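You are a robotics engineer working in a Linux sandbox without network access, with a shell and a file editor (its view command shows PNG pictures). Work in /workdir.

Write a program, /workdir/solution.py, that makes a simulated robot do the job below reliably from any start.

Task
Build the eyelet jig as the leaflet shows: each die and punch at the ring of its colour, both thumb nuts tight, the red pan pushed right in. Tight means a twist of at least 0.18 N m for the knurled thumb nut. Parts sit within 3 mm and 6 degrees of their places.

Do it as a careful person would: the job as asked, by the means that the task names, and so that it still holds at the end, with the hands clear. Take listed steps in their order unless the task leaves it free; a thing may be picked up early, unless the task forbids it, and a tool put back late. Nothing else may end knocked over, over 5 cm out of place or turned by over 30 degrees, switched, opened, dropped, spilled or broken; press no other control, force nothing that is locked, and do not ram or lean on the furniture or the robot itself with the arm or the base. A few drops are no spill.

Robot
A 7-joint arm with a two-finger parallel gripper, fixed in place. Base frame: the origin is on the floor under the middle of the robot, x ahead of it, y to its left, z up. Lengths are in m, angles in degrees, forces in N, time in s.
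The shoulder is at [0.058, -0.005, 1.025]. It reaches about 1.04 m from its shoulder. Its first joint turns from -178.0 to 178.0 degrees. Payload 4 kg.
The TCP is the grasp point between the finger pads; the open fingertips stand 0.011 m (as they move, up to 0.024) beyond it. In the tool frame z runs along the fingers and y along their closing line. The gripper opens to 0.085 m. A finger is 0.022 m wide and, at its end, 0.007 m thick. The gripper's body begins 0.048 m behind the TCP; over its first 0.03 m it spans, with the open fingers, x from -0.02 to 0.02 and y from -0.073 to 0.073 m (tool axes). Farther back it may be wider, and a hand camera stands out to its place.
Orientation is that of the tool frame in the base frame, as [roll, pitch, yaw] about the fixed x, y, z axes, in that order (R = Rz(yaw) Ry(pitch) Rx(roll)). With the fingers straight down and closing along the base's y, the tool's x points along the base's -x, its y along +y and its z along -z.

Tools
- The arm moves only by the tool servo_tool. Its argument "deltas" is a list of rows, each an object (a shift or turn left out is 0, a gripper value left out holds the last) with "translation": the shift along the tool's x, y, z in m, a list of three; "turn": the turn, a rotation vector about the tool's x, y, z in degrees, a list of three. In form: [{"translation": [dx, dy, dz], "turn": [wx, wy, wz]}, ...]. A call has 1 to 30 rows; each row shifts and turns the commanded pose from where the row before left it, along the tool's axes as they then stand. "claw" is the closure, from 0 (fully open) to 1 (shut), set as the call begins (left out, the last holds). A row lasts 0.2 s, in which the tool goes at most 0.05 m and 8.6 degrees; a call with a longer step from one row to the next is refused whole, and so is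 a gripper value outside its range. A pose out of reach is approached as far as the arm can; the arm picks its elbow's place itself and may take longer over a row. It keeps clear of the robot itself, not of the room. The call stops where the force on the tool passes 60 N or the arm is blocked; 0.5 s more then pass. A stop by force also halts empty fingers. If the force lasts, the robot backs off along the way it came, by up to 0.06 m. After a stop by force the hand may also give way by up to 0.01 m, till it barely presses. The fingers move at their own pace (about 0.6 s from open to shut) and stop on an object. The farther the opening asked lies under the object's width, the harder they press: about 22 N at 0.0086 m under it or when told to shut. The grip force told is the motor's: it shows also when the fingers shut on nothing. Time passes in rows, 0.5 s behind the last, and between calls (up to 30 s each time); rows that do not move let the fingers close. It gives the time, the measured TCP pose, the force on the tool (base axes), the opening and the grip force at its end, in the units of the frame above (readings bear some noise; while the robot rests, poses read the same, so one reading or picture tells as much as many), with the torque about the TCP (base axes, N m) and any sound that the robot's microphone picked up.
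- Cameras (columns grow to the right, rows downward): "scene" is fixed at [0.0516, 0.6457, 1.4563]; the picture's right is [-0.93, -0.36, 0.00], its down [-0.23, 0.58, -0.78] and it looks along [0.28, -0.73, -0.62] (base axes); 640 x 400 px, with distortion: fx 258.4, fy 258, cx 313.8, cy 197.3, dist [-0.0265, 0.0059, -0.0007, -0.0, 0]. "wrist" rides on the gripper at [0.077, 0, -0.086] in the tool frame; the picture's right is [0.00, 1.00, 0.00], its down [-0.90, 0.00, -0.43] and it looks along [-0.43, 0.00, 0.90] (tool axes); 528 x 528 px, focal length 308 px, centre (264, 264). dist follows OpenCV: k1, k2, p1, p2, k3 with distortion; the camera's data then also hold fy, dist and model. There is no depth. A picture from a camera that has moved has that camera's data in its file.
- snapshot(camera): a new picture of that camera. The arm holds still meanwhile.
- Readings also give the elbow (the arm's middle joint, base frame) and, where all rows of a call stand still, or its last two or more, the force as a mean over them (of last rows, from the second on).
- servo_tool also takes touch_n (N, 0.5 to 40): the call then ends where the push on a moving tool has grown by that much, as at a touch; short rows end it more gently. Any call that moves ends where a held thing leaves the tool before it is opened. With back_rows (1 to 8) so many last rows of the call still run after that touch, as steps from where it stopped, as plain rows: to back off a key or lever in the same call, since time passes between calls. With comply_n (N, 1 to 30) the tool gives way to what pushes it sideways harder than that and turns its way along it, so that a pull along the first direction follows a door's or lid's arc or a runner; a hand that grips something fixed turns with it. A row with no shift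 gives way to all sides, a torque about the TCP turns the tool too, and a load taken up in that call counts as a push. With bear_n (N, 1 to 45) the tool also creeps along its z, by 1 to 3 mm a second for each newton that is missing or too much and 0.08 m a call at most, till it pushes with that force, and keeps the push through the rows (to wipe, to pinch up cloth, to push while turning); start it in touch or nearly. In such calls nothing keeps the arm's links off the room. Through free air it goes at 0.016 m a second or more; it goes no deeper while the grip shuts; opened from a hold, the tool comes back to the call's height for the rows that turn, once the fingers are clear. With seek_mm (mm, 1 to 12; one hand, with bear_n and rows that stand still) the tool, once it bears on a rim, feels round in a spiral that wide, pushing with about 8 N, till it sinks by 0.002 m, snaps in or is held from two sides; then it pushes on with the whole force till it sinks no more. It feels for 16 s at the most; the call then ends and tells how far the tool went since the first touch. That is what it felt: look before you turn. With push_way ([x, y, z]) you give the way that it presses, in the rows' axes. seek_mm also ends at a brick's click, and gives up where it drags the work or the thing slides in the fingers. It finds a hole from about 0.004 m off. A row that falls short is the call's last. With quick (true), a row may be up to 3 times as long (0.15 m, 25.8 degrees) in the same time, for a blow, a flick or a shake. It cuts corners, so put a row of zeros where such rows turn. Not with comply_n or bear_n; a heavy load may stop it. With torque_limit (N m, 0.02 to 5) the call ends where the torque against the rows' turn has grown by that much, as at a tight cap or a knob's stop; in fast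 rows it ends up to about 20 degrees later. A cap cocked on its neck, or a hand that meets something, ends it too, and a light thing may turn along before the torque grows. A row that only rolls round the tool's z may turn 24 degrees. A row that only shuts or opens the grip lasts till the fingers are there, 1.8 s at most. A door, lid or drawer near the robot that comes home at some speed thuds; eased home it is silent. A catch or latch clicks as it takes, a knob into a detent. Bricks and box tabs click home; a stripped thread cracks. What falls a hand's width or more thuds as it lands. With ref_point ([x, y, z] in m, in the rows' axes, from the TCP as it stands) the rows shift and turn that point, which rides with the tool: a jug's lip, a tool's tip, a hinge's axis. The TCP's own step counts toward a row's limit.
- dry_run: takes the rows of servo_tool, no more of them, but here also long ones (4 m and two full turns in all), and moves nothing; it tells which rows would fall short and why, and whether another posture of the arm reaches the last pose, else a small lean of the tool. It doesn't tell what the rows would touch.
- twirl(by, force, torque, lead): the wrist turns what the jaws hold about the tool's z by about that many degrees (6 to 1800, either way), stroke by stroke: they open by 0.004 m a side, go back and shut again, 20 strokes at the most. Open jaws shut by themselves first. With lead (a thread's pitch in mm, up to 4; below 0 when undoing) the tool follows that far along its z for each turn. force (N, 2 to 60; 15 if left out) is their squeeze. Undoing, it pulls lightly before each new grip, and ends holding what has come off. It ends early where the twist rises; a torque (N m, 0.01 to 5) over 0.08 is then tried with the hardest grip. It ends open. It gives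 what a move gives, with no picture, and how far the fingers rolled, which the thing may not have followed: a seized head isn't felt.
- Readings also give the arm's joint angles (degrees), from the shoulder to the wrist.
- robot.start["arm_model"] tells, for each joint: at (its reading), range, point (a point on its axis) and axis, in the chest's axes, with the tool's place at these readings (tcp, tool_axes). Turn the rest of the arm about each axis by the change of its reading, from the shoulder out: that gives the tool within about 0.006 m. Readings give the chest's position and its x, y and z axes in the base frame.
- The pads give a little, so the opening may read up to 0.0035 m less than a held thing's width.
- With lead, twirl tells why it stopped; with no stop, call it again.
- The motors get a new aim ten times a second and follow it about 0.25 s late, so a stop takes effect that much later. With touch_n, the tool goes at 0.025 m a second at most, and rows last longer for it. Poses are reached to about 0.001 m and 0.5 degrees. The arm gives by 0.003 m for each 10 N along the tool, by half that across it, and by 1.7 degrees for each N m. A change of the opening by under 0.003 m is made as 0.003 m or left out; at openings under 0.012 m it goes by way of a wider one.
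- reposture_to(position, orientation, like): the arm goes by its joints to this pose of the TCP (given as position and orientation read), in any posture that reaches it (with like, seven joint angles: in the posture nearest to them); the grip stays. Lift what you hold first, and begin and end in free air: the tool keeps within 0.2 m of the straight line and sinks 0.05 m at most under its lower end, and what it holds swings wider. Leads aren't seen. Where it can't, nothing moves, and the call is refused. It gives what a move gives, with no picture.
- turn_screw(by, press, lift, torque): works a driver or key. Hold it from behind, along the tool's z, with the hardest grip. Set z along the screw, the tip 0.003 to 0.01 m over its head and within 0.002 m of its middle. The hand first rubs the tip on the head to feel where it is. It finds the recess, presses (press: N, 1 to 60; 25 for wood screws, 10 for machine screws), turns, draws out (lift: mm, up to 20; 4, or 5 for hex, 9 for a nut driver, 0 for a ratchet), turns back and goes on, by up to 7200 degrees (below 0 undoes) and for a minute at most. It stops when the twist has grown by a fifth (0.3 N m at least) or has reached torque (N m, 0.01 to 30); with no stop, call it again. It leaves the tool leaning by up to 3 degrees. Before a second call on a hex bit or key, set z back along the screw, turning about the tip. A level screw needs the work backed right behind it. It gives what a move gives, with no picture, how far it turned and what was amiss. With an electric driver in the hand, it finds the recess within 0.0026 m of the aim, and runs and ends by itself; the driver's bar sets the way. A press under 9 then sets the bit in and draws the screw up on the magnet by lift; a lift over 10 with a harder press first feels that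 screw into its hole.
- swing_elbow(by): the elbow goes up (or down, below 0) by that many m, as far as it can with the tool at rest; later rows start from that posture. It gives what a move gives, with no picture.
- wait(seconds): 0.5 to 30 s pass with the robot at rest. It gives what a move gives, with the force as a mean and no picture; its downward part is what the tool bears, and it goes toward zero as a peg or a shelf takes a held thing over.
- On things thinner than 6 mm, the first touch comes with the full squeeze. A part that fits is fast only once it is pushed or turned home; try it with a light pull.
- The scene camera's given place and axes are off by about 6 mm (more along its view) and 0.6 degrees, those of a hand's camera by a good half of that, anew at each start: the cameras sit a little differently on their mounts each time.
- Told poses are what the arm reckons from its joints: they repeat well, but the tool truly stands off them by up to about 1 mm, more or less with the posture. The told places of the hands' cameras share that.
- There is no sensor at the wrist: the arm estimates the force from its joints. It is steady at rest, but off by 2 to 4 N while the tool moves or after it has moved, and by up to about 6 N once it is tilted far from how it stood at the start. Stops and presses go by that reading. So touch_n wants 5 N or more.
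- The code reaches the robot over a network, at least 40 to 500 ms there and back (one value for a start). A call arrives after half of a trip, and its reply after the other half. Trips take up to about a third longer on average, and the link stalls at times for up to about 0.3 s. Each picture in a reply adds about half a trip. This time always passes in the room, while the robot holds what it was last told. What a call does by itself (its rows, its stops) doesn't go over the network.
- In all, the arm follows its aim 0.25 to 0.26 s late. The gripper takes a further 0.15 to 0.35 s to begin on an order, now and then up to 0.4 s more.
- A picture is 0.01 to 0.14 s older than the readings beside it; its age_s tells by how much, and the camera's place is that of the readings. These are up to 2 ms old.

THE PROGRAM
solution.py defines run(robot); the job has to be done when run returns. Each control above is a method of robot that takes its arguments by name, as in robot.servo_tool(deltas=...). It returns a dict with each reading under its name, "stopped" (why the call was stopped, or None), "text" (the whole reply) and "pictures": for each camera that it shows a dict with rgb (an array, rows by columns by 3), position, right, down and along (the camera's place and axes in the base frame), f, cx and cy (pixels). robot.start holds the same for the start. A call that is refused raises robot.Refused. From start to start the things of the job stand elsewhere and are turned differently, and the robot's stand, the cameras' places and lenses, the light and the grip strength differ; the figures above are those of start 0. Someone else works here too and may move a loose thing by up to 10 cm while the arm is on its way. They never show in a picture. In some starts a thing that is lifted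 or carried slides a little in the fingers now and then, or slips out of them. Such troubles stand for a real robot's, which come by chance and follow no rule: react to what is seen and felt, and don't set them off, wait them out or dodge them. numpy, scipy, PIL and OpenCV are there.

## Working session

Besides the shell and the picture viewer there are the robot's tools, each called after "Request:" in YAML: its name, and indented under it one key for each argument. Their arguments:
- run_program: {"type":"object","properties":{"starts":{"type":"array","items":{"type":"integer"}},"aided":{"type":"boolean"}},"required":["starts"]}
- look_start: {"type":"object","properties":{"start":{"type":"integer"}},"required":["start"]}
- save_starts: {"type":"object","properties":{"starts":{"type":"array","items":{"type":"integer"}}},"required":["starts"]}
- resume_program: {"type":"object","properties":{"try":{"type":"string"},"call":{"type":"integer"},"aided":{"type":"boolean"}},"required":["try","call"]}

Start 0 reads:
time_s: 0.0
position: [0.4401, 0.1335, 1.0498]
orientation: [-180.0, 0.0, -180.0]
ft_force: [0.0, 0.0, 0.0]
torque: [0.0, 0.0, 0.0]
grip_width: 0.0851
grip_force: 0.0
joint angles: [-23.3, 24.1, -62.4, 88.9, 21.5, 80.1, 139.2]
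elbow: [0.2099, -0.0741, 1.411]
chest position: [-0.0, 0.0, 1.0248]
chest axes: [[1.0, 0.0004, 0.0], [-0.0004, 1.0, 0.0], [0.0, 0.0, 1.0]]
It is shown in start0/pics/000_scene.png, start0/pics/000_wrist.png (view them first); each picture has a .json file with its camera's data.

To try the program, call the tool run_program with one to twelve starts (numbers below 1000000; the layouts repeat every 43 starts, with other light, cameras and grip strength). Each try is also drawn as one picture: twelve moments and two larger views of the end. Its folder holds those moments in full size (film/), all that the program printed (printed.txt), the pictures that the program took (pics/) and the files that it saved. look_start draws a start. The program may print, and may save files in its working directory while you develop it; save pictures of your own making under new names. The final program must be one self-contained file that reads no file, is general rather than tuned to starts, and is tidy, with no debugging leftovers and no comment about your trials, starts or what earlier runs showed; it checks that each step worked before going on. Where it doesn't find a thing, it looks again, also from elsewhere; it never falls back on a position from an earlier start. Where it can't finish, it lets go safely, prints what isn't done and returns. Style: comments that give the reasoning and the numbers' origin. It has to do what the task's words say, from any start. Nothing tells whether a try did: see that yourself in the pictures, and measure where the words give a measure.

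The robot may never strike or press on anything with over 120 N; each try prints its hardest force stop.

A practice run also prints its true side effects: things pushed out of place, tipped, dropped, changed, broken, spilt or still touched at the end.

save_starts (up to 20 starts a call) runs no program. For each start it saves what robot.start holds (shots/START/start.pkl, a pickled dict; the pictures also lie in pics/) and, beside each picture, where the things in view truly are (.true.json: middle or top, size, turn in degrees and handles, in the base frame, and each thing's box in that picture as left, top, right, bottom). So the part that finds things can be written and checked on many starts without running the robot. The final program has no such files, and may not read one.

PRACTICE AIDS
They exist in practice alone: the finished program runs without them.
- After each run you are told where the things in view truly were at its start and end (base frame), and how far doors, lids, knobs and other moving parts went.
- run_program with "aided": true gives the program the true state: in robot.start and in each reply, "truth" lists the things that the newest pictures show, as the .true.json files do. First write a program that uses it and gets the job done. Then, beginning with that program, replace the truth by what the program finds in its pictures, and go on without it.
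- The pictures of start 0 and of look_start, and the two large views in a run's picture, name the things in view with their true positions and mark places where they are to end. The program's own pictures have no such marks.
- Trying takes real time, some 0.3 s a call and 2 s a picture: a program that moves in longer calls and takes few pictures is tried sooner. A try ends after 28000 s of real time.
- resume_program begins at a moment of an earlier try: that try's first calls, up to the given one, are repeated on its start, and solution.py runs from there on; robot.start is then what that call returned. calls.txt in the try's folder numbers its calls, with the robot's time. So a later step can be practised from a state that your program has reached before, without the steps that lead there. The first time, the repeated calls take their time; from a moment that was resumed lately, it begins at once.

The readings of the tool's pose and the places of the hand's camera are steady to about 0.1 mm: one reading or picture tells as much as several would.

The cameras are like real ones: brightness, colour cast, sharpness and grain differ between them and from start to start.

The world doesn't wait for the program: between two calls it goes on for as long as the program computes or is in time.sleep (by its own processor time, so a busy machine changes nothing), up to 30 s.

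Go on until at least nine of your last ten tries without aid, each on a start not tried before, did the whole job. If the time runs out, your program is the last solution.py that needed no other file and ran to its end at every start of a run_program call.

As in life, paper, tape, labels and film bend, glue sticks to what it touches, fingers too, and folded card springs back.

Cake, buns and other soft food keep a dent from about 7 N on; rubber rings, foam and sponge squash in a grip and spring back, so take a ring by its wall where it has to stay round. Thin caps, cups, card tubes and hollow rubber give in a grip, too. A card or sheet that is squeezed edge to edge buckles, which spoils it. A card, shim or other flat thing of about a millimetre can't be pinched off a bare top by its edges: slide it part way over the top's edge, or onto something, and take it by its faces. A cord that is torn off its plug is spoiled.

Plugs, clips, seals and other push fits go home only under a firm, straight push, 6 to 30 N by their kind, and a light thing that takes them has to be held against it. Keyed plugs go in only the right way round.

```bash
cd /workdir; ls -laR . | head -50; cat start0/pics/*.json
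```

```text
.:
total 16
drwxr-xr-x  4 agent agent 4096 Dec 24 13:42 .
drwxr-xr-x 22 root  root  4096 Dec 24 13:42 ..
drwxr-xr-x  2 agent agent 4096 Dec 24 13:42 pics
drwxr-xr-x  3 agent agent 4096 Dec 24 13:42 start0

./pics:
total 8
drwxr-xr-x 2 agent agent 4096 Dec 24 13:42 .
drwxr-xr-x 4 agent agent 4096 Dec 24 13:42 ..

./start0:
total 12
drwxr-xr-x 3 agent agent 4096 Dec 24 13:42 .
drwxr-xr-x 4 agent agent 4096 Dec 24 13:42 ..
drwxr-xr-x 2 agent agent 4096 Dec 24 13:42 pics

./start0/pics:
total 804
drwxr-xr-x 2 agent agent   4096 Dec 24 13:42 .
drwxr-xr-x 3 agent agent   4096 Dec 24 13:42 ..
-rw-r--r-- 1 agent agent    274 Jan  1  1970 000_scene.json
-rw-r--r-- 1 agent agent 375076 Jan  1  1970 000_scene.png
-rw-r--r-- 1 agent agent    193 Jan  1  1970 000_wrist.json
-rw-r--r-- 1 agent agent 428920 Jan  1  1970 000_wrist.png
{"position": [0.0516, 0.6457, 1.4563], "right": [-0.9318, -0.3629, 0.0], "down": [-0.226, 0.5802, -0.7825], "along": [0.284, -0.7291, -0.6227], "f": 258.4, "cx": 313.8, "cy": 197.3, "fy": 258.0, "dist": [-0.0265, 0.0059, -0.0007, -0.0, 0], "model": "radial", "age_s": 0.044}{"position": [0.3635, 0.1336, 1.1354], "right": [-0.0005, 1.0, -0.0], "down": [0.9032, 0.0005, 0.4292], "along": [0.4292, 0.0001, -0.9032], "f": 307.9, "cx": 264.0, "cy": 264.0, "age_s": 0.026}
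```

View /workdir/start0/pics/000_scene.png

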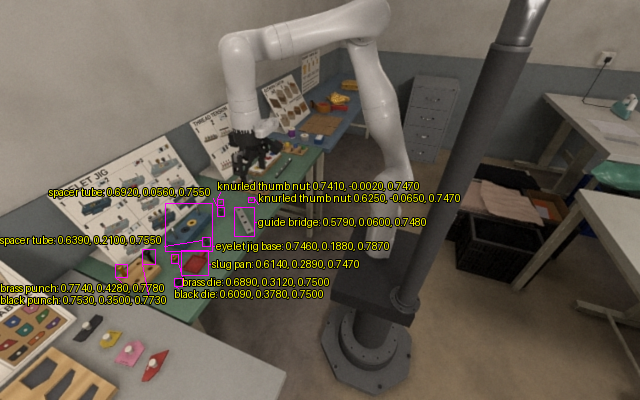

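View /workdir/start0/pics/000_wrist.png

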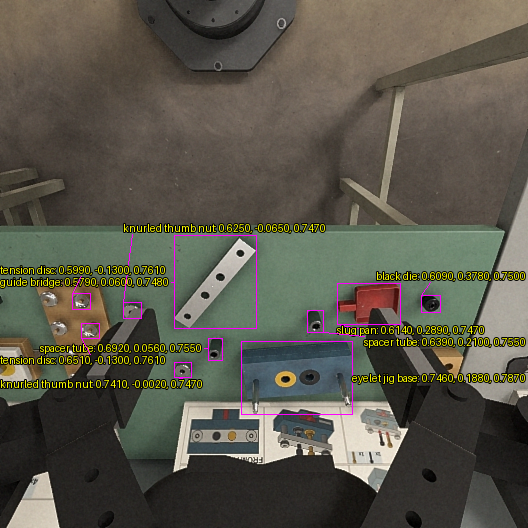

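Request:
save_starts:
  starts: [0,1,2,3,4,5,6,7,8,9,10,11,12,13,14,15,16,17,18,19]

```text
shots/0: start.pkl, pics/000_scene.true.json, pics/000_wrist.true.json
shots/1: start.pkl, pics/000_scene.true.json, pics/000_wrist.true.json
shots/2: start.pkl, pics/000_scene.true.json, pics/000_wrist.true.json
shots/3: start.pkl, pics/000_scene.true.json, pics/000_wrist.true.json
shots/4: start.pkl, pics/000_scene.true.json, pics/000_wrist.true.json
shots/5: start.pkl, pics/000_scene.true.json, pics/000_wrist.true.json
shots/6: start.pkl, pics/000_scene.true.json, pics/000_wrist.true.json
shots/7: start.pkl, pics/000_scene.true.json, pics/000_wrist.true.json
shots/8: start.pkl, pics/000_scene.true.json, pics/000_wrist.true.json
shots/9: start.pkl, pics/000_scene.true.json, pics/000_wrist.true.json
shots/10: start.pkl, pics/000_scene.true.json, pics/000_wrist.true.json
shots/11: start.pkl, pics/000_scene.true.json, pics/000_wrist.true.json
shots/12: start.pkl, pics/000_scene.true.json, pics/000_wrist.true.json
shots/13: start.pkl, pics/000_scene.true.json, pics/000_wrist.true.json
shots/14: start.pkl, pics/000_scene.true.json, pics/000_wrist.true.json
shots/15: start.pkl, pics/000_scene.true.json, pics/000_wrist.true.json
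shots/16: start.pkl, pics/000_scene.true.json, pics/000_wrist.true.json
shots/17: start.pkl, pics/000_scene.true.json, pics/000_wrist.true.json
shots/18: start.pkl, pics/000_scene.true.json, pics/000_wrist.true.json
shots/19: start.pkl, pics/000_scene.true.json, pics/000_wrist.true.json
```

Request:
look_start:
  start: 1

```text
time_s: 0.0
position: [0.5423, -0.0362, 0.9922]
orientation: [-179.9, 0.0, -179.9]
ft_force: [0.0, 0.0, 0.0]
torque: [0.0, 0.0, 0.0]
grip_width: 0.0852
grip_force: 0.0
joint angles: [20.4, 29.2, 39.8, 83.6, -18.9, 73.9, -158.8]
elbow: [0.2581, 0.0661, 1.39]
chest position: [0.0001, 0.0001, 1.0249]
chest axes: [[1.0, 0.0004, 0.0], [-0.0004, 1.0, 0.0], [0.0, 0.0, 1.0]]
pictures: runs/002_start1/pics/000_scene.png, runs/002_start1/pics/000_wrist.png
```

```bash
cd /workdir; ls -R shots/0 runs; cat shots/0/pics/*.true.json; python3 -c "
import pickle
d=pickle.load(open('shots/0/start.pkl','rb'))
for k,v in d.items():
    if k=='pictures':
        for c,p in v.items(): print(c,{a:(b if a!='rgb' else b.shape) for a,b in p.items()})
    else: print(k,v)
"; nproc; free -g; python3 -V; pip list 2>/dev/null
```

```text
runs:
002_start1

runs/002_start1:
pics

runs/002_start1/pics:
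000_scene.json
000_scene.png
000_wrist.json
000_wrist.png

shots/0:
pics
start.pkl

shots/0/pics:
000_scene.json
000_scene.png
000_scene.true.json
000_wrist.json
000_wrist.png
000_wrist.true.json
{"time_s": 0.0, "things": [{"name": "eyelet jig base", "centre": [0.746, 0.188, 0.787], "size": [0.17, 0.1, 0.094], "yaw": 96.0, "tilt": 0, "foot_top_z": [0.74, 0.834], "box": [165, 203, 212, 251]}, {"name": "slug pan", "centre": [0.614, 0.289, 0.747], "size": [0.058, 0.087, 0.015], "yaw": 6.0, "tilt": 0, "foot_top_z": [0.74, 0.755], "box": [181, 250, 208, 275]}, {"name": "brass die", "centre": [0.689, 0.312, 0.75], "size": [0.022, 0.021, 0.021], "yaw": 2.0, "tilt": 0, "foot_top_z": [0.74, 0.761], "box": [171, 254, 178, 263]}, {"name": "brass punch", "centre": [0.774, 0.428, 0.778], "size": [0.02, 0.02, 0.066], "yaw": -90.0, "tilt": 0, "foot_top_z": [0.745, 0.811], "box": [115, 264, 127, 277]}, {"name": "black die", "centre": [0.609, 0.378, 0.75], "size": [0.022, 0.021, 0.021], "yaw": -79.0, "tilt": 0, "foot_top_z": [0.74, 0.761], "box": [174, 278, 182, 286]}, {"name": "black punch", "centre": [0.753, 0.35, 0.773], "size": [0.02, 0.02, 0.066], "yaw": 171.0, "tilt": 0, "foot_top_z": [0.74, 0.806], "box": [142, 249, 155, 264]}, {"name": "guide bridge", "centre": [0.579, 0.06, 0.748], "size": [0.164, 0.028, 0.016], "yaw": 141.0, "tilt": 0, "foot_top_z": [0.74, 0.756], "box": [234, 207, 254, 236]}, {"name": "spacer tube", "centre": [0.639, 0.21, 0.755], "size": [0.019, 0.018, 0.03], "yaw": 133.0, "tilt": 0, "foot_top_z": [0.74, 0.77], "box": [202, 237, 210, 246]}, {"name": "spacer tube", "centre": [0.692, 0.056, 0.755], "size": [0.019, 0.018, 0.03], "yaw": 166.0, "tilt": 0, "foot_top_z": [0.74, 0.77], "box": [217, 207, 224, 216]}, {"name": "knurled thumb nut", "centre": [0.741, -0.002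, 0.747], "size": [0.026, 0.025, 0.014], "yaw": 2.0, "tilt": 0, "foot_top_z": [0.74, 0.754], "box": [217, 199, 223, 205]}, {"name": "knurled thumb nut", "centre": [0.625, -0.065, 0.747], "size": [0.026, 0.025, 0.014], "yaw": 160.0, "tilt": 0, "foot_top_z": [0.74, 0.754], "box": [248, 197, 254, 202]}, {"name": "tension disc", "centre": [0.599, -0.13, 0.761], "size": [0.025, 0.024, 0.005], "yaw": 90.0, "tilt": 0, "foot_top_z": [0.759, 0.764]}, {"name": "tension disc", "centre": [0.651, -0.13, 0.761], "size": [0.025, 0.024, 0.005], "yaw": 90.0, "tilt": 0, "foot_top_z": [0.759, 0.764]}]}{"time_s": 0.0, "things": [{"name": "eyelet jig base", "centre": [0.746, 0.188, 0.787], "size": [0.17, 0.1, 0.094], "yaw": 96.0, "tilt": 0, "foot_top_z": [0.74, 0.834], "box": [241, 341, 352, 414]}, {"name": "slug pan", "centre": [0.614, 0.289, 0.747], "size": [0.058, 0.087, 0.015], "yaw": 6.0, "tilt": 0, "foot_top_z": [0.74, 0.755], "box": [337, 283, 400, 324]}, {"name": "brass die", "centre": [0.689, 0.312, 0.75], "size": [0.022, 0.021, 0.021], "yaw": 2.0, "tilt": 0, "foot_top_z": [0.74, 0.761]}, {"name": "brass punch", "centre": [0.774, 0.428, 0.778], "size": [0.02, 0.02, 0.066], "yaw": -90.0, "tilt": 0, "foot_top_z": [0.745, 0.811]}, {"name": "black die", "centre": [0.609, 0.378, 0.75], "size": [0.022, 0.021, 0.021], "yaw": -79.0, "tilt": 0, "foot_top_z": [0.74, 0.761], "box": [421, 295, 440, 312]}, {"name": "black punch", "centre": [0.753, 0.35, 0.773], "size": [0.02, 0.02, 0.066], "yaw": 171.0, "tilt": 0, "foot_top_z": [0.74, 0.806]}, {"name": "guide bridge", "centre": [0.579, 0.06, 0.748], "size": [0.164, 0.028, 0.016], "yaw": 141.0, "tilt": 0, "foot_top_z": [0.74, 0.756], "box": [174, 235, 256, 328]}, {"name": "spacer tube", "centre": [0.639, 0.21, 0.755], "size": [0.019, 0.018, 0.03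], "yaw": 133.0, "tilt": 0, "foot_top_z": [0.74, 0.77], "box": [307, 310, 323, 332]}, {"name": "spacer tube", "centre": [0.692, 0.056, 0.755], "size": [0.019, 0.018, 0.03], "yaw": 166.0, "tilt": 0, "foot_top_z": [0.74, 0.77], "box": [208, 338, 222, 360]}, {"name": "knurled thumb nut", "centre": [0.741, -0.002, 0.747], "size": [0.026, 0.025, 0.014], "yaw": 2.0, "tilt": 0, "foot_top_z": [0.74, 0.754], "box": [174, 362, 191, 377]}, {"name": "knurled thumb nut", "centre": [0.625, -0.065, 0.747], "size": [0.026, 0.025, 0.014], "yaw": 160.0, "tilt": 0, "foot_top_z": [0.74, 0.754], "box": [123, 302, 141, 318]}, {"name": "tension disc", "centre": [0.599, -0.13, 0.761], "size": [0.025, 0.024, 0.005], "yaw": 90.0, "tilt": 0, "foot_top_z": [0.759, 0.764], "box": [72, 293, 90, 309]}, {"name": "tension disc", "centre": [0.651, -0.13, 0.761], "size": [0.025, 0.024, 0.005], "yaw": 90.0, "tilt": 0, "foot_top_z": [0.759, 0.764], "box": [81, 323, 99, 338]}]}stopped None
text time_s: 0.0
position: [0.4401, 0.1335, 1.0498]
orientation: [-180.0, 0.0, -180.0]
ft_force: [0.0, 0.0, 0.0]
torque: [0.0, 0.0, 0.0]
grip_width: 0.0851
grip_force: 0.0
joint angles: [-23.3, 24.1, -62.4, 88.9, 21.5, 80.1, 139.2]
elbow: [0.2099, -0.0741, 1.411]
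chest position: [-0.0, 0.0, 1.0248]
chest axes: [[1.0, 0.0004, 0.0], [-0.0004, 1.0, 0.0], [0.0, 0.0, 1.0]]
time_s 0.0
position [0.4401, 0.1335, 1.0498]
orientation [-180.0, 0.0, -180.0]
ft_force [0.0, 0.0, 0.0]
torque [0.0, 0.0, 0.0]
grip_width 0.0851
grip_force 0.0
joint angles [-23.3, 24.1, -62.4, 88.9, 21.5, 80.1, 139.2]
elbow [0.2099, -0.0741, 1.411]
chest position [-0.0, 0.0, 1.0248]
chest axes [[1.0, 0.0004, 0.0], [-0.0004, 1.0, 0.0], [0.0, 0.0, 1.0]]
scene {'position': array([0.0516, 0.6457, 1.4563]), 'right': array([-0.9318, -0.3629,  0.    ]), 'down': array([-0.226 ,  0.5802, -0.7825]), 'along': array([ 0.284 , -0.7291, -0.6227]), 'f': 258.4, 'cx': 313.8, 'cy': 197.3, 'fy': 258.0, 'dist': array([-0.0265,  0.0059, -0.0007, -0.    ,  0.    ]), 'model': 'radial', 'age_s': 0.044, 'rgb': (400, 640, 3)}
wrist {'position': array([0.3635, 0.1336, 1.1354]), 'right': array([-5.e-04,  1.e+00, -0.e+00]), 'down': array([9.032e-01, 5.000e-04, 4.292e-01]), 'along': array([ 4.292e-01,  1.000e-04, -9.032e-01]), 'f': 307.9, 'cx': 264.0, 'cy': 264.0, 'age_s': 0.026, 'rgb': (528, 528, 3)}
arm_model {'at': [-23.33, 24.12, -62.42, 88.95, 21.54, 80.08, 139.21], 'range': [[-175.0, 175.0], [-126.0, 126.0], [-175.0, 175.0], [2.0, 145.0], [-175.0, 175.0], [-117.0, 117.0], [-175.0, 175.0]], 'point': [[0.06, 0.0, -0.1284], [0.0579, -0.0049, 0.0], [0.1343, -0.0448, 0.192], [0.2097, -0.0741, 0.3863], [0.3616, 0.0647, 0.3527], [0.4405, 0.133, 0.3344], [0.4403, 0.1332, 0.167]], 'axis': [[0.0, 0.0, 1.0], [0.396, 0.9183, 0.0], [-0.3753, 0.1618, -0.9127], [-0.5595, 0.7455, 0.3623], [-0.7458, -0.6435, 0.1724], [-0.6532, 0.7572, 0.0006], [0.0005, -0.0004, 1.0]], 'slides': [False, False, False, False, False, False, False], 'tcp': [0.4402, 0.1333, 0.0249], 'tool_axes': [[-1.0, 0.0001, 0.0005], [0.0001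, 1.0, 0.0004], [-0.0005, 0.0004, -1.0]]}
2
               total        used        free      shared  buff/cache   available
Mem:               3           0           3           0           0           3
Swap:              0           0           0
Python 3.13.15
```

View /workdir/runs/002_start1/pics/000_wrist.png

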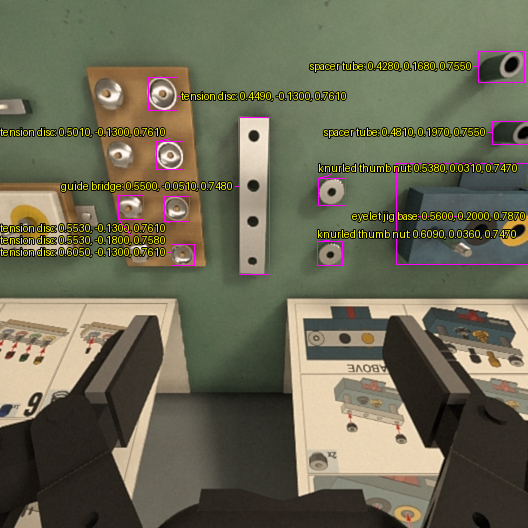

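View /workdir/runs/002_start1/pics/000_scene.png

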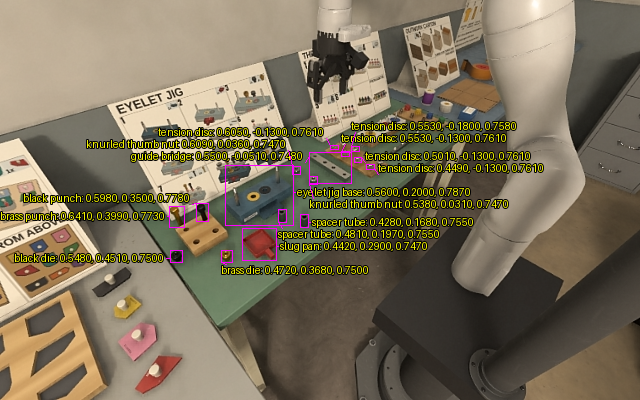

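Request:
save_starts:
  starts: [20,21,22,23,24,25,26,27,28,29,30,31,32,33,34,35,36,37,38,39]

```text
shots/20: start.pkl, pics/000_scene.true.json, pics/000_wrist.true.json
shots/21: start.pkl, pics/000_scene.true.json, pics/000_wrist.true.json
shots/22: start.pkl, pics/000_scene.true.json, pics/000_wrist.true.json
shots/23: start.pkl, pics/000_scene.true.json, pics/000_wrist.true.json
shots/24: start.pkl, pics/000_scene.true.json, pics/000_wrist.true.json
shots/25: start.pkl, pics/000_scene.true.json, pics/000_wrist.true.json
shots/26: start.pkl, pics/000_scene.true.json, pics/000_wrist.true.json
shots/27: start.pkl, pics/000_scene.true.json, pics/000_wrist.true.json
shots/28: start.pkl, pics/000_scene.true.json, pics/000_wrist.true.json
shots/29: start.pkl, pics/000_scene.true.json, pics/000_wrist.true.json
shots/30: start.pkl, pics/000_scene.true.json, pics/000_wrist.true.json
shots/31: start.pkl, pics/000_scene.true.json, pics/000_wrist.true.json
shots/32: start.pkl, pics/000_scene.true.json, pics/000_wrist.true.json
shots/33: start.pkl, pics/000_scene.true.json, pics/000_wrist.true.json
shots/34: start.pkl, pics/000_scene.true.json, pics/000_wrist.true.json
shots/35: start.pkl, pics/000_scene.true.json, pics/000_wrist.true.json
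shots/36: start.pkl, pics/000_scene.true.json, pics/000_wrist.true.json
shots/37: start.pkl, pics/000_scene.true.json, pics/000_wrist.true.json
shots/38: start.pkl, pics/000_scene.true.json, pics/000_wrist.true.json
shots/39: start.pkl, pics/000_scene.true.json, pics/000_wrist.true.json
```

```bash
cd /workdir; cat > tab.py <<'E'
import json,pickle,glob,sys
for s in range(int(sys.argv[1]),int(sys.argv[2])):
    try: d=pickle.load(open(f'shots/{s}/start.pkl','rb'))
    except: continue
    T={}
    seen=set()
    for c in('scene','wrist'):
        for t in json.load(open(f'shots/{s}/pics/000_{c}.true.json'))['things']:
            k=(t['name'],tuple(t['centre']))
            if k in seen: continue
            seen.add(k); T.setdefault(t['name'],[]).append(t)
    print(s,d['position'],d['orientation'],d['joint angles'], 'sc',d['pictures']['scene']['position'], d['pictures']['wrist']['f'])
    out=''
    for n,l in T.items():
        if 'tension' in n: continue
        for t in l: out+=f" {n.split()[0][:3]}{n.split()[-1][:3]}({t['centre'][0]:.3f},{t['centre'][1]:.3f},{t['centre'][2]:.3f},{t['yaw']:.0f},t{t['tilt']})"
    print('   ',out)
E
python3 tab.py 0 20
```

```text
0 [0.4401, 0.1335, 1.0498] [-180.0, 0.0, -180.0] [-23.3, 24.1, -62.4, 88.9, 21.5, 80.1, 139.2] sc [0.0516 0.6457 1.4563] 307.9
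     eyebas(0.746,0.188,0.787,96,t0) slupan(0.614,0.289,0.747,6,t0) bradie(0.689,0.312,0.750,2,t0) brapun(0.774,0.428,0.778,-90,t0) bladie(0.609,0.378,0.750,-79,t0) blapun(0.753,0.350,0.773,171,t0) guibri(0.579,0.060,0.748,141,t0) spatub(0.639,0.210,0.755,133,t0) spatub(0.692,0.056,0.755,166,t0) knunut(0.741,-0.002,0.747,2,t0) knunut(0.625,-0.065,0.747,160,t0)
1 [0.5423, -0.0362, 0.9922] [-179.9, 0.0, -179.9] [20.4, 29.2, 39.8, 83.6, -18.9, 73.9, -158.8] sc [0.0531 0.497  1.296 ] 307.9
     eyebas(0.560,0.200,0.787,-90,t0) slupan(0.442,0.290,0.747,-92,t0) bradie(0.472,0.368,0.750,153,t0) brapun(0.641,0.399,0.773,116,t0) bladie(0.548,0.451,0.750,-109,t0) blapun(0.598,0.350,0.778,-90,t0) guibri(0.550,-0.051,0.748,179,t0) spatub(0.481,0.197,0.755,-123,t0) spatub(0.428,0.168,0.755,93,t0) knunut(0.609,0.036,0.747,28,t0) knunut(0.538,0.031,0.747,108,t0)
2 [0.4635, 0.2846, 1.045] [-180.0, 0.0, -180.0] [28.5, 26.3, -10.9, 73.0, 4.9, 81.1, 141.0] sc [ 0.0511 -0.4948  1.4576] 307.9
     eyebas(0.631,0.069,0.787,-81,t0) slupan(0.513,0.133,0.747,-177,t0) bradie(0.617,0.200,0.763,-81,t0) brapun(0.661,0.257,0.778,-81,t0) bladie(0.570,0.337,0.750,133,t0) blapun(0.669,0.208,0.778,-81,t0) guibri(0.519,-0.074,0.748,-94,t0) spatub(0.573,-0.073,0.755,22,t0) spatub(0.486,0.041,0.755,-88,t0) knunut(0.642,-0.112,0.747,42,t0) knunut(0.582,-0.127,0.747,-26,t0) punblo(0.639,0.228,0.752,-81,t0) redtem(0.446,0.479,0.752,-65,t0) lartem(0.527,0.480,0.752,10,t0) smatem(0.607,0.480,0.752,-165,t0) cuftem(0.687,0.480,0.752,-82,t0)
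3 [0.4598, -0.0014, 1.0716] [179.9, -0.1, 179.8] [127.6, -45.5, 77.3, 89.2, 44.8, 99.6, 133.8] sc [0.223  0.4967 1.4563] 307.9
     eyebas(0.660,0.100,0.787,-90,t0) slupan(0.531,0.120,0.747,-21,t0) bradie(0.580,0.242,0.750,-40,t0) brapun(0.692,0.311,0.778,-92,t0) bladie(0.608,0.309,0.750,-126,t0) blapun(0.743,0.154,0.773,29,t0) guibri(0.561,-0.053,0.748,-78,t0) spatub(0.457,-0.003,0.755,161,t0) spatub(0.713,-0.062,0.755,75,t0) knunut(0.739,0.037,0.747,-90,t0) knunut(0.671,-0.101,0.747,-79,t0)
4 [0.4826, -0.066, 1.0564] [180.0, 0.0, -179.9] [17.4, 18.1, 36.9, 85.9, -10.9, 79.7, -159.9] sc [0.4005 0.4958 1.296 ] 307.9
     eyebas(0.666,0.138,0.787,131,t0) slupan(0.506,0.251,0.747,18,t0) bradie(0.534,0.331,0.750,155,t0) brapun(0.682,0.340,0.778,-78,t0) bladie(0.538,0.373,0.750,-141,t0) blapun(0.692,0.291,0.778,-78,t0) guibri(0.509,0.060,0.748,86,t0) spatub(0.785,-0.093,0.755,-26,t0) spatub(0.634,0.006,0.755,-138,t0) knunut(0.558,-0.068,0.747,85,t0) knunut(0.714,-0.015,0.747,48,t0)
5 [0.446, 0.1109, 1.0521] [179.7, -0.1, 180.0] [-27.9, 24.7, -64.6, 88.8, 22.2, 80.7, 141.8] sc [0.0527 0.4968 1.4559] 307.9
     eyebas(0.660,0.000,0.787,-90,t0) slupan(0.508,0.102,0.747,-17,t0) bradie(0.594,0.128,0.750,115,t0) brapun(0.834,0.190,0.773,40,t0) bladie(0.584,0.288,0.750,-134,t180) blapun(0.713,0.177,0.773,-150,t0) guibri(0.500,-0.101,0.748,-93,t0) spatub(0.576,-0.169,0.755,-122,t0) spatub(0.511,-0.234,0.755,-83,t0) knunut(0.692,-0.130,0.747,-134,t0) knunut(0.621,-0.161,0.747,109,t0) punblo(0.624,0.183,0.752,-94,t0) redtem(0.446,0.379,0.752,-65,t0) lartem(0.527,0.380,0.752,10,t0) smatem(0.607,0.380,0.752,-165,t0)
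6 [0.5418, -0.0428, 1.0104] [179.8, 0.1, 179.9] [21.4, 29.1, 43.6, 81.4, -20.3, 77.4, -157.2] sc [0.0543 0.4973 1.4571] 307.9
     eyebas(0.560,0.050,0.787,-90,t0) slupan(0.417,0.202,0.747,132,t0) bradie(0.503,0.181,0.750,37,t0) brapun(0.530,0.294,0.773,-84,t0) bladie(0.464,0.223,0.750,-12,t180) blapun(0.641,0.220,0.773,-102,t0) guibri(0.402,-0.129,0.748,-109,t0) spatub(0.639,0.143,0.755,1,t0) spatub(0.439,0.067,0.755,172,t0) knunut(0.445,0.001,0.747,58,t0) knunut(0.562,-0.097,0.747,-12,t0) eyelea(0.757,0.054,0.880,-89,t0) punblo(0.562,0.199,0.752,-86,t0)
7 [0.4566, 0.2951, 1.0465] [179.9, 0.0, -179.9] [30.5, 26.3, -9.9, 72.6, 4.4, 81.3, 140.0] sc [0.0524 0.495  1.2983] 307.9
     eyebas(0.715,0.118,0.787,87,t0) slupan(0.583,0.224,0.747,-176,t0) bradie(0.661,0.247,0.750,158,t180) brapun(0.796,0.329,0.773,24,t0) bladie(0.637,0.310,0.750,71,t0) blapun(0.748,0.250,0.778,-90,t0) guibri(0.572,0.081,0.748,116,t0) spatub(0.717,-0.122,0.755,-128,t0) spatub(0.751,-0.019,0.755,-74,t0) knunut(0.620,-0.069,0.747,7,t0) knunut(0.765,-0.079,0.747,63,t0) redtem(0.496,0.479,0.752,-65,t0) lartem(0.577,0.480,0.752,10,t0) punblo(0.722,0.275,0.752,-90,t0) smatem(0.657,0.480,0.752,-165,t0)
8 [0.3506, 0.2967, 1.0433] [-180.0, 0.0, -179.6] [42.9, 15.4, -3.4, 89.0, 0.9, 75.7, 134.0] sc [ 0.4007 -0.4949  1.2971] 307.9
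     eyebas(0.610,0.100,0.787,-90,t0) slupan(0.493,0.183,0.747,-35,t0) bradie(0.554,0.279,0.750,-146,t0) brapun(0.720,0.342,0.773,59,t0) bladie(0.609,0.344,0.750,-134,t0) blapun(0.688,0.246,0.773,162,t0) guibri(0.489,-0.072,0.748,-121,t0) spatub(0.667,-0.173,0.755,91,t0) spatub(0.693,0.164,0.755,-66,t0) knunut(0.642,-0.060,0.747,-7,t0) knunut(0.678,-0.117,0.747,-164,t0) redtem(0.396,0.479,0.752,-65,t0) lartem(0.477,0.480,0.752,10,t0) punblo(0.611,0.265,0.752,-92,t0) smatem(0.557,0.480,0.752,-165,t0)
9 [0.4549, 0.0669, 1.0376] [179.9, -0.1, -179.9] [-34.2, 25.2, -64.2, 91.0, 23.0, 78.4, 147.5] sc [0.2244 0.499  1.4562] 307.9
     eyebas(0.633,0.037,0.787,-87,t0) slupan(0.486,0.126,0.747,-18,t0) bradie(0.519,0.206,0.750,-132,t0) brapun(0.677,0.278,0.773,-26,t0) bladie(0.529,0.293,0.750,-83,t0) blapun(0.667,0.177,0.773,31,t0) guibri(0.477,-0.070,0.748,-61,t0) spatub(0.658,-0.091,0.755,83,t0) spatub(0.676,-0.146,0.755,-138,t0) knunut(0.574,-0.115,0.747,176,t0) knunut(0.569,-0.180,0.747,-149,t0) punblo(0.620,0.235,0.752,-91,t0) eyelea(0.798,0.084,0.880,-89,t0)
10 [0.4626, -0.2852, 1.0386] [-180.0, 0.0, -179.9] [-18.1, 27.1, 28.8, 75.0, -12.8, 81.1, -133.8] sc [0.403  0.6467 1.2962] 307.9
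     eyebas(0.710,0.150,0.787,-90,t0) slupan(0.577,0.262,0.747,47,t0) bradie(0.665,0.302,0.750,-168,t0) brapun(0.694,0.394,0.773,95,t0) bladie(0.696,0.350,0.763,-90,t0) blapun(0.795,0.250,0.773,176,t0) guibri(0.561,0.051,0.748,-76,t0) spatub(0.709,0.006,0.755,-127,t0) spatub(0.768,-0.129,0.755,36,t0) knunut(0.644,-0.010,0.747,-35,t0) knunut(0.780,-0.023,0.747,150,t0) eyebar(0.612,-0.410,0.750,-88,t0)
11 [0.4326, 0.0156, 1.0874] [180.0, 0.1, -180.0] [123.1, -35.4, 81.4, 91.3, 35.0, 93.9, 139.1] sc [0.0544 0.6473 1.4561] 307.9
     eyebas(0.660,0.000,0.787,-90,t0) slupan(0.540,0.013,0.747,113,t0) bradie(0.605,0.172,0.763,-105,t0) brapun(0.668,0.207,0.778,-105,t0) bladie(0.540,0.198,0.750,43,t0) blapun(0.683,0.116,0.773,79,t0) guibri(0.573,-0.263,0.748,-174,t0) spatub(0.517,-0.092,0.755,-159,t0) spatub(0.511,-0.174,0.755,-41,t0) knunut(0.574,-0.086,0.747,96,t0) knunut(0.644,-0.166,0.747,-68,t0) punblo(0.637,0.189,0.752,-105,t0)
12 [0.2944, 0.3528, 1.0303] [-180.0, 0.0, -179.9] [55.9, 16.8, -0.4, 89.4, 0.1, 73.8, 123.8] sc [ 0.2234 -0.4958  1.4576] 307.9
     eyebas(0.710,0.100,0.787,-90,t0) slupan(0.591,0.180,0.747,53,t0) bradie(0.667,0.205,0.750,-46,t68) brapun(0.823,0.335,0.773,94,t0) bladie(0.618,0.324,0.750,128,t0) blapun(0.737,0.231,0.778,-99,t0) guibri(0.582,-0.018,0.748,-87,t0) spatub(0.740,-0.155,0.755,158,t0) spatub(0.711,-0.029,0.755,148,t0) knunut(0.711,-0.104,0.747,97,t0) knunut(0.672,-0.159,0.747,-121,t0) redtem(0.497,0.479,0.752,-65,t0) lartem(0.577,0.480,0.752,10,t0)
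13 [0.4758, 0.0168, 1.038] [179.9, -0.2, 179.9] [-38.8, 27.4, -62.9, 88.0, 24.4, 79.9, 153.9] sc [0.0512 0.646  1.4558] 307.9
     eyebas(0.560,0.200,0.787,-90,t0) slupan(0.396,0.278,0.747,-23,t0) bradie(0.480,0.299,0.750,93,t180) brapun(0.594,0.376,0.773,15,t0) bladie(0.446,0.452,0.750,-59,t0) blapun(0.573,0.334,0.773,2,t0) guibri(0.422,0.066,0.748,-83,t0) spatub(0.475,0.225,0.755,-178,t0) spatub(0.589,0.030,0.755,-120,t0) knunut(0.478,0.028,0.747,-20,t0) knunut(0.539,0.077,0.747,122,t0)
14 [0.4128, 0.2441, 1.0857] [-180.0, -0.1, -179.9] [23.9, 16.9, -14.8, 79.7, 4.2, 84.0, 141.5] sc [0.0552 0.4982 1.2979] 307.9
     eyebas(0.610,0.050,0.787,-90,t0) slupan(0.484,0.231,0.747,36,t0) bradie(0.509,0.286,0.750,67,t0) brapun(0.654,0.274,0.773,25,t0) bladie(0.605,0.296,0.750,71,t0) blapun(0.626,0.199,0.778,-91,t0) guibri(0.445,-0.103,0.748,-92,t0) spatub(0.462,0.036,0.755,175,t0) spatub(0.607,-0.102,0.755,-100,t0) knunut(0.523,-0.025,0.747,-120,t0) knunut(0.636,-0.168,0.747,-13,t0) punblo(0.600,0.225,0.752,-91,t0) redtem(0.396,0.429,0.752,-65,t0) lartem(0.477,0.430,0.752,10,t0) smatem(0.557,0.430,0.752,-165,t0) cuftem(0.637,0.430,0.752,-82,t0)
15 [0.326, 0.3243, 1.0464] [-179.9, -0.1, -180.0] [48.7, 15.9, -2.4, 87.7, 0.7, 76.6, 128.9] sc [0.0527 0.4959 1.2968] 307.9
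     eyebas(0.560,0.200,0.787,-90,t0) slupan(0.432,0.231,0.747,-71,t0) bradie(0.497,0.343,0.750,71,t0) brapun(0.598,0.400,0.778,-90,t0) bladie(0.508,0.394,0.750,19,t0) blapun(0.640,0.344,0.773,-18,t0) guibri(0.437,0.061,0.748,-76,t0) spatub(0.428,0.315,0.755,-109,t0) spatub(0.369,0.083,0.755,78,t0) knunut(0.527,0.061,0.747,19,t0) knunut(0.524,0.006,0.747,-77,t0) punblo(0.572,0.375,0.752,-90,t0) redtem(0.346,0.579,0.752,-65,t0) lartem(0.427,0.580,0.752,10,t0) smatem(0.507,0.580,0.752,-165,t0)
16 [0.368, 0.2758, 1.0709] [180.0, 0.0, -180.0] [35.0, 14.6, -8.9, 85.1, 2.3, 80.4, 136.0] sc [ 0.0513 -0.4959  1.456 ] 307.9
     eyebas(0.660,0.150,0.787,-90,t0) slupan(0.511,0.262,0.747,126,t0) bradie(0.562,0.351,0.750,84,t180) brapun(0.793,0.353,0.773,-116,t0) bladie(0.581,0.389,0.750,77,t0) blapun(0.678,0.281,0.778,-91,t0) guibri(0.558,0.027,0.748,-86,t0) spatub(0.628,-0.022,0.755,-124,t0) spatub(0.545,0.139,0.755,-45,t0) knunut(0.674,0.023,0.747,70,t0) knunut(0.506,-0.048,0.747,162,t0) redtem(0.446,0.529,0.752,-65,t0) punblo(0.652,0.306,0.752,-91,t0) lartem(0.527,0.530,0.752,10,t0)
17 [0.4743, 0.0537, 1.0989] [-180.0, 0.0, -180.0] [-37.4, 33.0, -80.2, 78.5, 32.5, 94.3, 141.9] sc [ 0.2237 -0.4973  1.4564] 307.9
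     eyebas(0.610,0.050,0.787,-90,t0) slupan(0.480,0.136,0.747,-154,t0) bradie(0.516,0.219,0.750,-11,t0) brapun(0.692,0.238,0.773,85,t0) bladie(0.618,0.330,0.750,26,t180) blapun(0.688,0.159,0.773,168,t0) guibri(0.480,-0.059,0.748,-118,t0) spatub(0.650,-0.067,0.755,-50,t0) spatub(0.667,-0.150,0.755,-142,t0) knunut(0.596,-0.166,0.747,-100,t0) knunut(0.540,-0.184,0.747,-52,t0) eyelea(0.806,0.050,0.880,-90,t0) punblo(0.615,0.244,0.752,-88,t0)
18 [0.5296, 0.1394, 1.0085] [-180.0, 0.0, 180.0] [-11.6, 34.5, -49.4, 77.9, 26.0, 79.1, 142.4] sc [0.0505 0.6464 1.4553] 307.9
     eyebas(0.660,0.150,0.787,-90,t0) slupan(0.540,0.248,0.747,-89,t0) bradie(0.639,0.315,0.763,-96,t0) brapun(0.739,0.337,0.773,38,t0) bladie(0.572,0.330,0.750,93,t0) blapun(0.746,0.298,0.773,172,t0) guibri(0.525,0.024,0.748,80,t0) spatub(0.495,0.170,0.755,-18,t0) spatub(0.749,0.091,0.755,112,t0) knunut(0.676,-0.012,0.747,-173,t0) knunut(0.665,-0.081,0.747,47,t0) punblo(0.668,0.337,0.752,-96,t0) eyelea(0.856,0.150,0.880,-90,t0)
19 [0.4594, -0.0116, 1.029] [179.9, 0.0, -180.0] [127.0, -51.6, 75.5, 95.4, 50.0, 97.8, 129.6] sc [ 0.2197 -0.6454  1.2963] 307.9
     eyebas(0.560,0.200,0.787,-90,t0) slupan(0.381,0.180,0.747,-125,t0) bradie(0.532,0.323,0.750,30,t0) brapun(0.583,0.412,0.778,-84,t0) bladie(0.478,0.442,0.750,-54,t0) blapun(0.640,0.361,0.773,51,t0) guibri(0.419,0.025,0.748,70,t0) spatub(0.672,-0.062,0.755,-29,t0) spatub(0.478,0.173,0.755,-1,t0) knunut(0.505,0.083,0.747,-60,t0) knunut(0.636,0.079,0.747,-30,t0)
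```

```bash
cd /workdir; python3 tab.py 20 40 | sed -E 's/ (redtem|lartem|smatem|cuftem)\([^)]*\)//g' | grep -v '^[0-9]* \[' ; python3 - <<'E'
import json,glob
S={}
for f in glob.glob('shots/*/pics/*.true.json'):
    for t in json.load(open(f))['things']:
        S.setdefault(t['name'],set()).add((tuple(t['size']),tuple(t['foot_top_z']),t['tilt']))
        for k in t:
            if k not in ('name','centre','size','yaw','tilt','foot_top_z','box'): print(t)
for k,v in S.items(): print(k,v)
E
```

```text
     eyebas(0.710,0.150,0.787,-90,t0) slupan(0.582,0.207,0.747,31,t0) bradie(0.629,0.298,0.750,-65,t0) brapun(0.785,0.307,0.773,-110,t0) bladie(0.681,0.359,0.763,-88,t0) blapun(0.734,0.310,0.778,-88,t0) guibri(0.573,0.034,0.748,75,t0) spatub(0.741,-0.044,0.755,-4,t0) spatub(0.789,0.056,0.755,155,t0) knunut(0.740,0.003,0.747,-132,t0) knunut(0.783,-0.093,0.747,-116,t0) disboa(0.677,-0.205,0.753,-90,t0)
     eyebas(0.732,0.081,0.787,93,t0) slupan(0.569,0.154,0.747,-102,t0) bradie(0.610,0.197,0.750,169,t68) brapun(0.844,0.281,0.773,-179,t0) bladie(0.625,0.250,0.750,-20,t0) blapun(0.748,0.200,0.778,-90,t0) guibri(0.583,-0.028,0.748,110,t0) spatub(0.721,-0.080,0.755,22,t0) spatub(0.697,-0.230,0.755,84,t0) knunut(0.704,-0.149,0.747,160,t0) knunut(0.644,-0.153,0.747,-157,t0)
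     eyebas(0.628,0.107,0.787,-94,t0) slupan(0.481,0.145,0.747,-34,t0) bradie(0.580,0.235,0.763,-93,t0) brapun(0.706,0.341,0.773,117,t0) bladie(0.534,0.342,0.750,48,t0) blapun(0.682,0.229,0.773,39,t0) guibri(0.485,-0.083,0.748,-99,t0) spatub(0.758,-0.164,0.755,-114,t0) spatub(0.520,0.039,0.755,130,t0) knunut(0.585,-0.048,0.747,-12,t0) knunut(0.578,-0.135,0.747,104,t0) punblo(0.607,0.259,0.752,-93,t0) eyelea(0.799,0.082,0.880,-92,t0)
     eyebas(0.710,0.200,0.787,-90,t0) slupan(0.578,0.234,0.747,-116,t0) bradie(0.656,0.357,0.750,125,t0) brapun(0.738,0.427,0.773,40,t0) bladie(0.649,0.415,0.750,114,t0) blapun(0.760,0.328,0.778,-89,t0) guibri(0.644,0.002,0.748,-178,t0) spatub(0.574,0.125,0.755,44,t0) spatub(0.633,0.134,0.755,157,t0) knunut(0.604,0.079,0.747,-11,t0) knunut(0.713,-0.076,0.747,99,t0)
     eyebas(0.641,0.131,0.787,86,t0) slupan(0.466,0.208,0.747,-13,t0) bradie(0.527,0.251,0.750,-80,t0) brapun(0.687,0.325,0.773,141,t0) bladie(0.521,0.339,0.750,-150,t0) blapun(0.595,0.255,0.773,149,t0) guibri(0.481,-0.036,0.748,-88,t0) spatub(0.532,-0.044,0.755,94,t0) spatub(0.466,0.116,0.755,124,t0) knunut(0.661,-0.029,0.747,-79,t0) knunut(0.605,-0.123,0.747,-50,t0)
     eyebas(0.710,0.050,0.787,-90,t0) slupan(0.594,0.107,0.747,-83,t0) bradie(0.652,0.233,0.750,-118,t0) brapun(0.864,0.271,0.773,164,t0) bladie(0.702,0.284,0.750,-18,t0) blapun(0.748,0.200,0.778,-90,t0) guibri(0.615,-0.038,0.748,-79,t0) spatub(0.535,-0.157,0.755,-124,t0) spatub(0.723,-0.139,0.755,-126,t0) knunut(0.646,-0.169,0.747,-58,t0) knunut(0.775,-0.212,0.747,126,t0)
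     eyebas(0.760,0.000,0.787,-90,t0) slupan(0.599,0.075,0.747,-30,t0) bradie(0.693,0.139,0.750,67,t0) brapun(0.891,0.179,0.773,21,t0) bladie(0.692,0.222,0.763,-94,t0) blapun(0.949,0.150,0.773,-155,t0) guibri(0.643,-0.094,0.748,-70,t0) spatub(0.765,-0.131,0.755,-13,t0) spatub(0.658,-0.273,0.755,-136,t0) knunut(0.613,-0.213,0.747,0,t0) knunut(0.685,-0.218,0.747,-99,t0)
     eyebas(0.560,0.150,0.787,-90,t0) slupan(0.415,0.238,0.747,-108,t0) bradie(0.486,0.312,0.750,-1,t0) brapun(0.656,0.356,0.773,93,t0) bladie(0.469,0.361,0.750,140,t0) blapun(0.595,0.279,0.778,-84,t0) guibri(0.453,-0.086,0.748,32,t0) spatub(0.455,0.071,0.755,-46,t0) spatub(0.461,0.020,0.755,-114,t0) knunut(0.440,0.150,0.747,15,t0) knunut(0.531,0.006,0.747,-172,t0)
     eyebas(0.660,0.100,0.787,-90,t0) slupan(0.531,0.163,0.747,-71,t0) bradie(0.547,0.169,0.755,150,t90) brapun(0.668,0.345,0.773,-20,t0) bladie(0.601,0.278,0.750,-34,t0) blapun(0.676,0.215,0.773,-179,t0) guibri(0.522,-0.087,0.748,77,t0) spatub(0.580,0.069,0.755,-12,t0) spatub(0.684,-0.035,0.755,-50,t0) knunut(0.513,0.056,0.747,30,t0) knunut(0.673,-0.132,0.747,-175,t0)
     eyebas(0.610,0.150,0.787,-90,t0) slupan(0.487,0.236,0.747,113,t0) bradie(0.514,0.319,0.750,83,t0) brapun(0.685,0.351,0.773,-81,t0) bladie(0.523,0.365,0.750,-90,t0) blapun(0.651,0.265,0.773,96,t0) guibri(0.501,0.043,0.748,-90,t0) spatub(0.462,0.159,0.755,63,t0) spatub(0.592,-0.054,0.755,-55,t0) knunut(0.657,-0.009,0.747,-150,t0) knunut(0.561,-0.109,0.747,-139,t0) punblo(0.622,0.325,0.752,-90,t0)
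     eyebas(0.710,0.150,0.787,-90,t0) slupan(0.586,0.292,0.747,-97,t0) bradie(0.643,0.306,0.750,149,t68) brapun(0.760,0.398,0.773,72,t0) bladie(0.631,0.400,0.750,-152,t0) blapun(0.748,0.300,0.778,-90,t0) guibri(0.548,0.029,0.748,-79,t0) spatub(0.532,0.222,0.755,-150,t0) spatub(0.617,0.171,0.755,85,t0) knunut(0.642,-0.065,0.747,1,t0) knunut(0.767,-0.033,0.747,148,t0)
     eyebas(0.560,0.150,0.787,-90,t0) slupan(0.420,0.274,0.747,-105,t0) bradie(0.465,0.355,0.750,-77,t180) brapun(0.635,0.400,0.773,136,t0) bladie(0.503,0.355,0.750,9,t0) blapun(0.637,0.304,0.773,134,t0) guibri(0.407,0.087,0.748,-71,t0) spatub(0.508,-0.023,0.755,15,t0) spatub(0.653,-0.131,0.755,179,t0) knunut(0.558,0.010,0.747,-51,t0) knunut(0.588,-0.042,0.747,103,t0)
     eyebas(0.710,0.050,0.787,-90,t0) slupan(0.576,0.150,0.747,134,t0) bradie(0.653,0.203,0.750,94,t0) brapun(0.708,0.284,0.773,104,t0) bladie(0.594,0.286,0.750,-79,t0) blapun(0.748,0.200,0.778,-90,t0) guibri(0.577,-0.118,0.748,-87,t0) spatub(0.631,-0.036,0.755,99,t0) spatub(0.705,-0.141,0.755,153,t0) knunut(0.698,-0.094,0.747,-172,t0) knunut(0.731,-0.205,0.747,-141,t0) punblo(0.722,0.225,0.752,-90,t0)
     eyebas(0.660,0.100,0.787,-90,t0) slupan(0.538,0.137,0.747,101,t0) bradie(0.650,0.215,0.750,133,t0) brapun(0.736,0.283,0.773,132,t0) bladie(0.666,0.345,0.750,34,t0) blapun(0.745,0.184,0.773,93,t0) guibri(0.534,-0.009,0.748,-79,t0) spatub(0.631,-0.089,0.755,87,t0) spatub(0.651,-0.043,0.755,-92,t0) knunut(0.598,-0.033,0.747,-105,t0) knunut(0.515,-0.160,0.747,89,t0) punblo(0.672,0.275,0.752,-90,t0)
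     eyebas(0.560,0.000,0.787,-90,t0) slupan(0.417,0.064,0.747,-91,t0) bradie(0.509,0.125,0.750,-61,t0) brapun(0.547,0.252,0.773,149,t0) bladie(0.503,0.173,0.750,58,t0) blapun(0.640,0.112,0.773,-40,t0) guibri(0.457,-0.106,0.748,90,t0) spatub(0.392,-0.055,0.755,15,t0) spatub(0.417,-0.249,0.755,-126,t0) knunut(0.611,-0.191,0.747,-117,t0) knunut(0.525,-0.252,0.747,25,t0) punblo(0.572,0.175,0.752,-90,t0) eyelea(0.759,-0.005,0.880,-90,t0)
     eyebas(0.710,0.050,0.787,-90,t0) slupan(0.568,0.038,0.747,-80,t0) bradie(0.739,0.164,0.750,-180,t0) brapun(0.794,0.239,0.773,118,t0) bladie(0.639,0.281,0.750,0,t0) blapun(0.791,0.170,0.773,22,t0) guibri(0.645,-0.149,0.748,-62,t0) spatub(0.805,-0.197,0.755,87,t0) spatub(0.559,-0.024,0.755,169,t0) knunut(0.792,-0.070,0.747,-84,t0) knunut(0.731,-0.195,0.747,90,t0) platem(0.487,0.635,0.752,82,t0)
     eyebas(0.325,0.467,0.787,-45,t0) slupan(0.172,0.434,0.747,174,t0) bradie(0.134,0.529,0.750,101,t0) brapun(0.213,0.687,0.773,-61,t0) bladie(0.128,0.625,0.750,-156,t0) blapun(0.280,0.592,0.773,-166,t0) guibri(0.385,0.325,0.748,57,t0) spatub(0.538,0.334,0.755,28,t0) spatub(0.400,0.505,0.755,152,t0) knunut(0.504,0.276,0.747,43,t0) knunut(0.439,0.271,0.747,-70,t0) punblo(0.192,0.611,0.752,-42,t0) platem(-0.246,0.723,0.752,127,t0)
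     eyebas(0.560,0.050,0.787,-90,t0) slupan(0.430,0.085,0.747,-175,t0) bradie(0.480,0.181,0.750,-54,t0) brapun(0.679,0.242,0.773,-54,t0) bladie(0.473,0.260,0.750,-165,t0) blapun(0.594,0.195,0.778,-93,t0) guibri(0.472,-0.160,0.748,-108,t0) spatub(0.545,-0.127,0.755,136,t0) spatub(0.469,-0.021,0.755,32,t0) knunut(0.607,-0.114,0.747,56,t0) knunut(0.596,-0.224,0.747,-20,t0) punblo(0.569,0.221,0.752,-93,t0) eyelea(0.734,-0.027,0.880,-91,t0)
     eyebas(0.610,0.200,0.787,-90,t0) slupan(0.497,0.311,0.747,-81,t0) bradie(0.525,0.333,0.754,-175,t0) brapun(0.699,0.334,0.773,-80,t0) bladie(0.586,0.437,0.750,28,t0) blapun(0.689,0.244,0.773,-78,t0) guibri(0.509,0.113,0.748,92,t0) spatub(0.692,0.081,0.755,171,t0) spatub(0.694,0.152,0.755,-19,t0) knunut(0.620,0.035,0.747,-83,t0) knunut(0.509,-0.012,0.747,139,t0)
     eyebas(0.710,0.100,0.787,-90,t0) slupan(0.600,0.221,0.747,86,t0) bradie(0.649,0.253,0.750,-68,t0) brapun(0.796,0.296,0.773,-17,t0) bladie(0.644,0.297,0.750,41,t0) blapun(0.782,0.229,0.773,42,t0) guibri(0.578,-0.089,0.748,93,t0) spatub(0.591,0.091,0.755,33,t0) spatub(0.607,0.159,0.755,-32,t0) knunut(0.751,-0.037,0.747,58,t0) knunut(0.635,-0.080,0.747,170,t0)
eyelet jig base {((0.17, 0.1, 0.094), (0.74, 0.834), 0)}
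slug pan {((0.058, 0.087, 0.015), (0.74, 0.755), 0)}
brass die {((0.022, 0.021, 0.021), (0.732, 0.768), 68), ((0.022, 0.021, 0.021), (0.74, 0.769), 90), ((0.022, 0.021, 0.021), (0.753, 0.774), 0), ((0.022, 0.021, 0.021), (0.74, 0.761), 0), ((0.022, 0.021, 0.021), (0.732, 0.767), 68), ((0.022, 0.021, 0.021), (0.744, 0.765), 0), ((0.022, 0.021, 0.021), (0.74, 0.761), 180)}
brass punch {((0.02, 0.02, 0.066), (0.745, 0.811), 0), ((0.02, 0.02, 0.066), (0.74, 0.806), 0)}
black die {((0.022, 0.021, 0.021), (0.753, 0.774), 0), ((0.022, 0.021, 0.021), (0.74, 0.761), 180), ((0.022, 0.021, 0.021), (0.74, 0.761), 0)}
black punch {((0.02, 0.02, 0.066), (0.745, 0.811), 0), ((0.02, 0.02, 0.066), (0.74, 0.806), 0)}
guide bridge {((0.164, 0.028, 0.016), (0.74, 0.756), 0)}
spacer tube {((0.019, 0.018, 0.03), (0.74, 0.77), 0)}
knurled thumb nut {((0.026, 0.025, 0.014), (0.74, 0.754), 0)}
tension disc {((0.025, 0.024, 0.005), (0.759, 0.764), 0), ((0.025, 0.024, 0.005), (0.756, 0.761), 180)}
punch block {((0.088, 0.092, 0.024), (0.74, 0.764), 0)}
red collar template {((0.068, 0.04, 0.024), (0.74, 0.764), 0)}
large pocket template {((0.054, 0.058, 0.024), (0.74, 0.764), 0)}
small pocket template {((0.04, 0.044, 0.024), (0.74, 0.764), 0)}
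eyelet jig leaflet {((0.42, 0.165, 0.279), (0.74, 1.019), 0)}
placket template {((0.073, 0.024, 0.024), (0.74, 0.764), 0)}
cuff template {((0.072, 0.032, 0.024), (0.74, 0.764), 0)}
disc peg board {((0.092, 0.2, 0.026), (0.74, 0.766), 0)}
eyelet bar {((0.19, 0.012, 0.02), (0.74, 0.76), 0)}
```

Request:
save_starts:
  starts: [40,41,42,43,44]

```text
shots/40: start.pkl, pics/000_scene.true.json, pics/000_wrist.true.json
shots/41: start.pkl, pics/000_scene.true.json, pics/000_wrist.true.json
shots/42: start.pkl, pics/000_scene.true.json, pics/000_wrist.true.json
shots/43: start.pkl, pics/000_scene.true.json, pics/000_wrist.true.json
shots/44: start.pkl, pics/000_scene.true.json, pics/000_wrist.true.json
```

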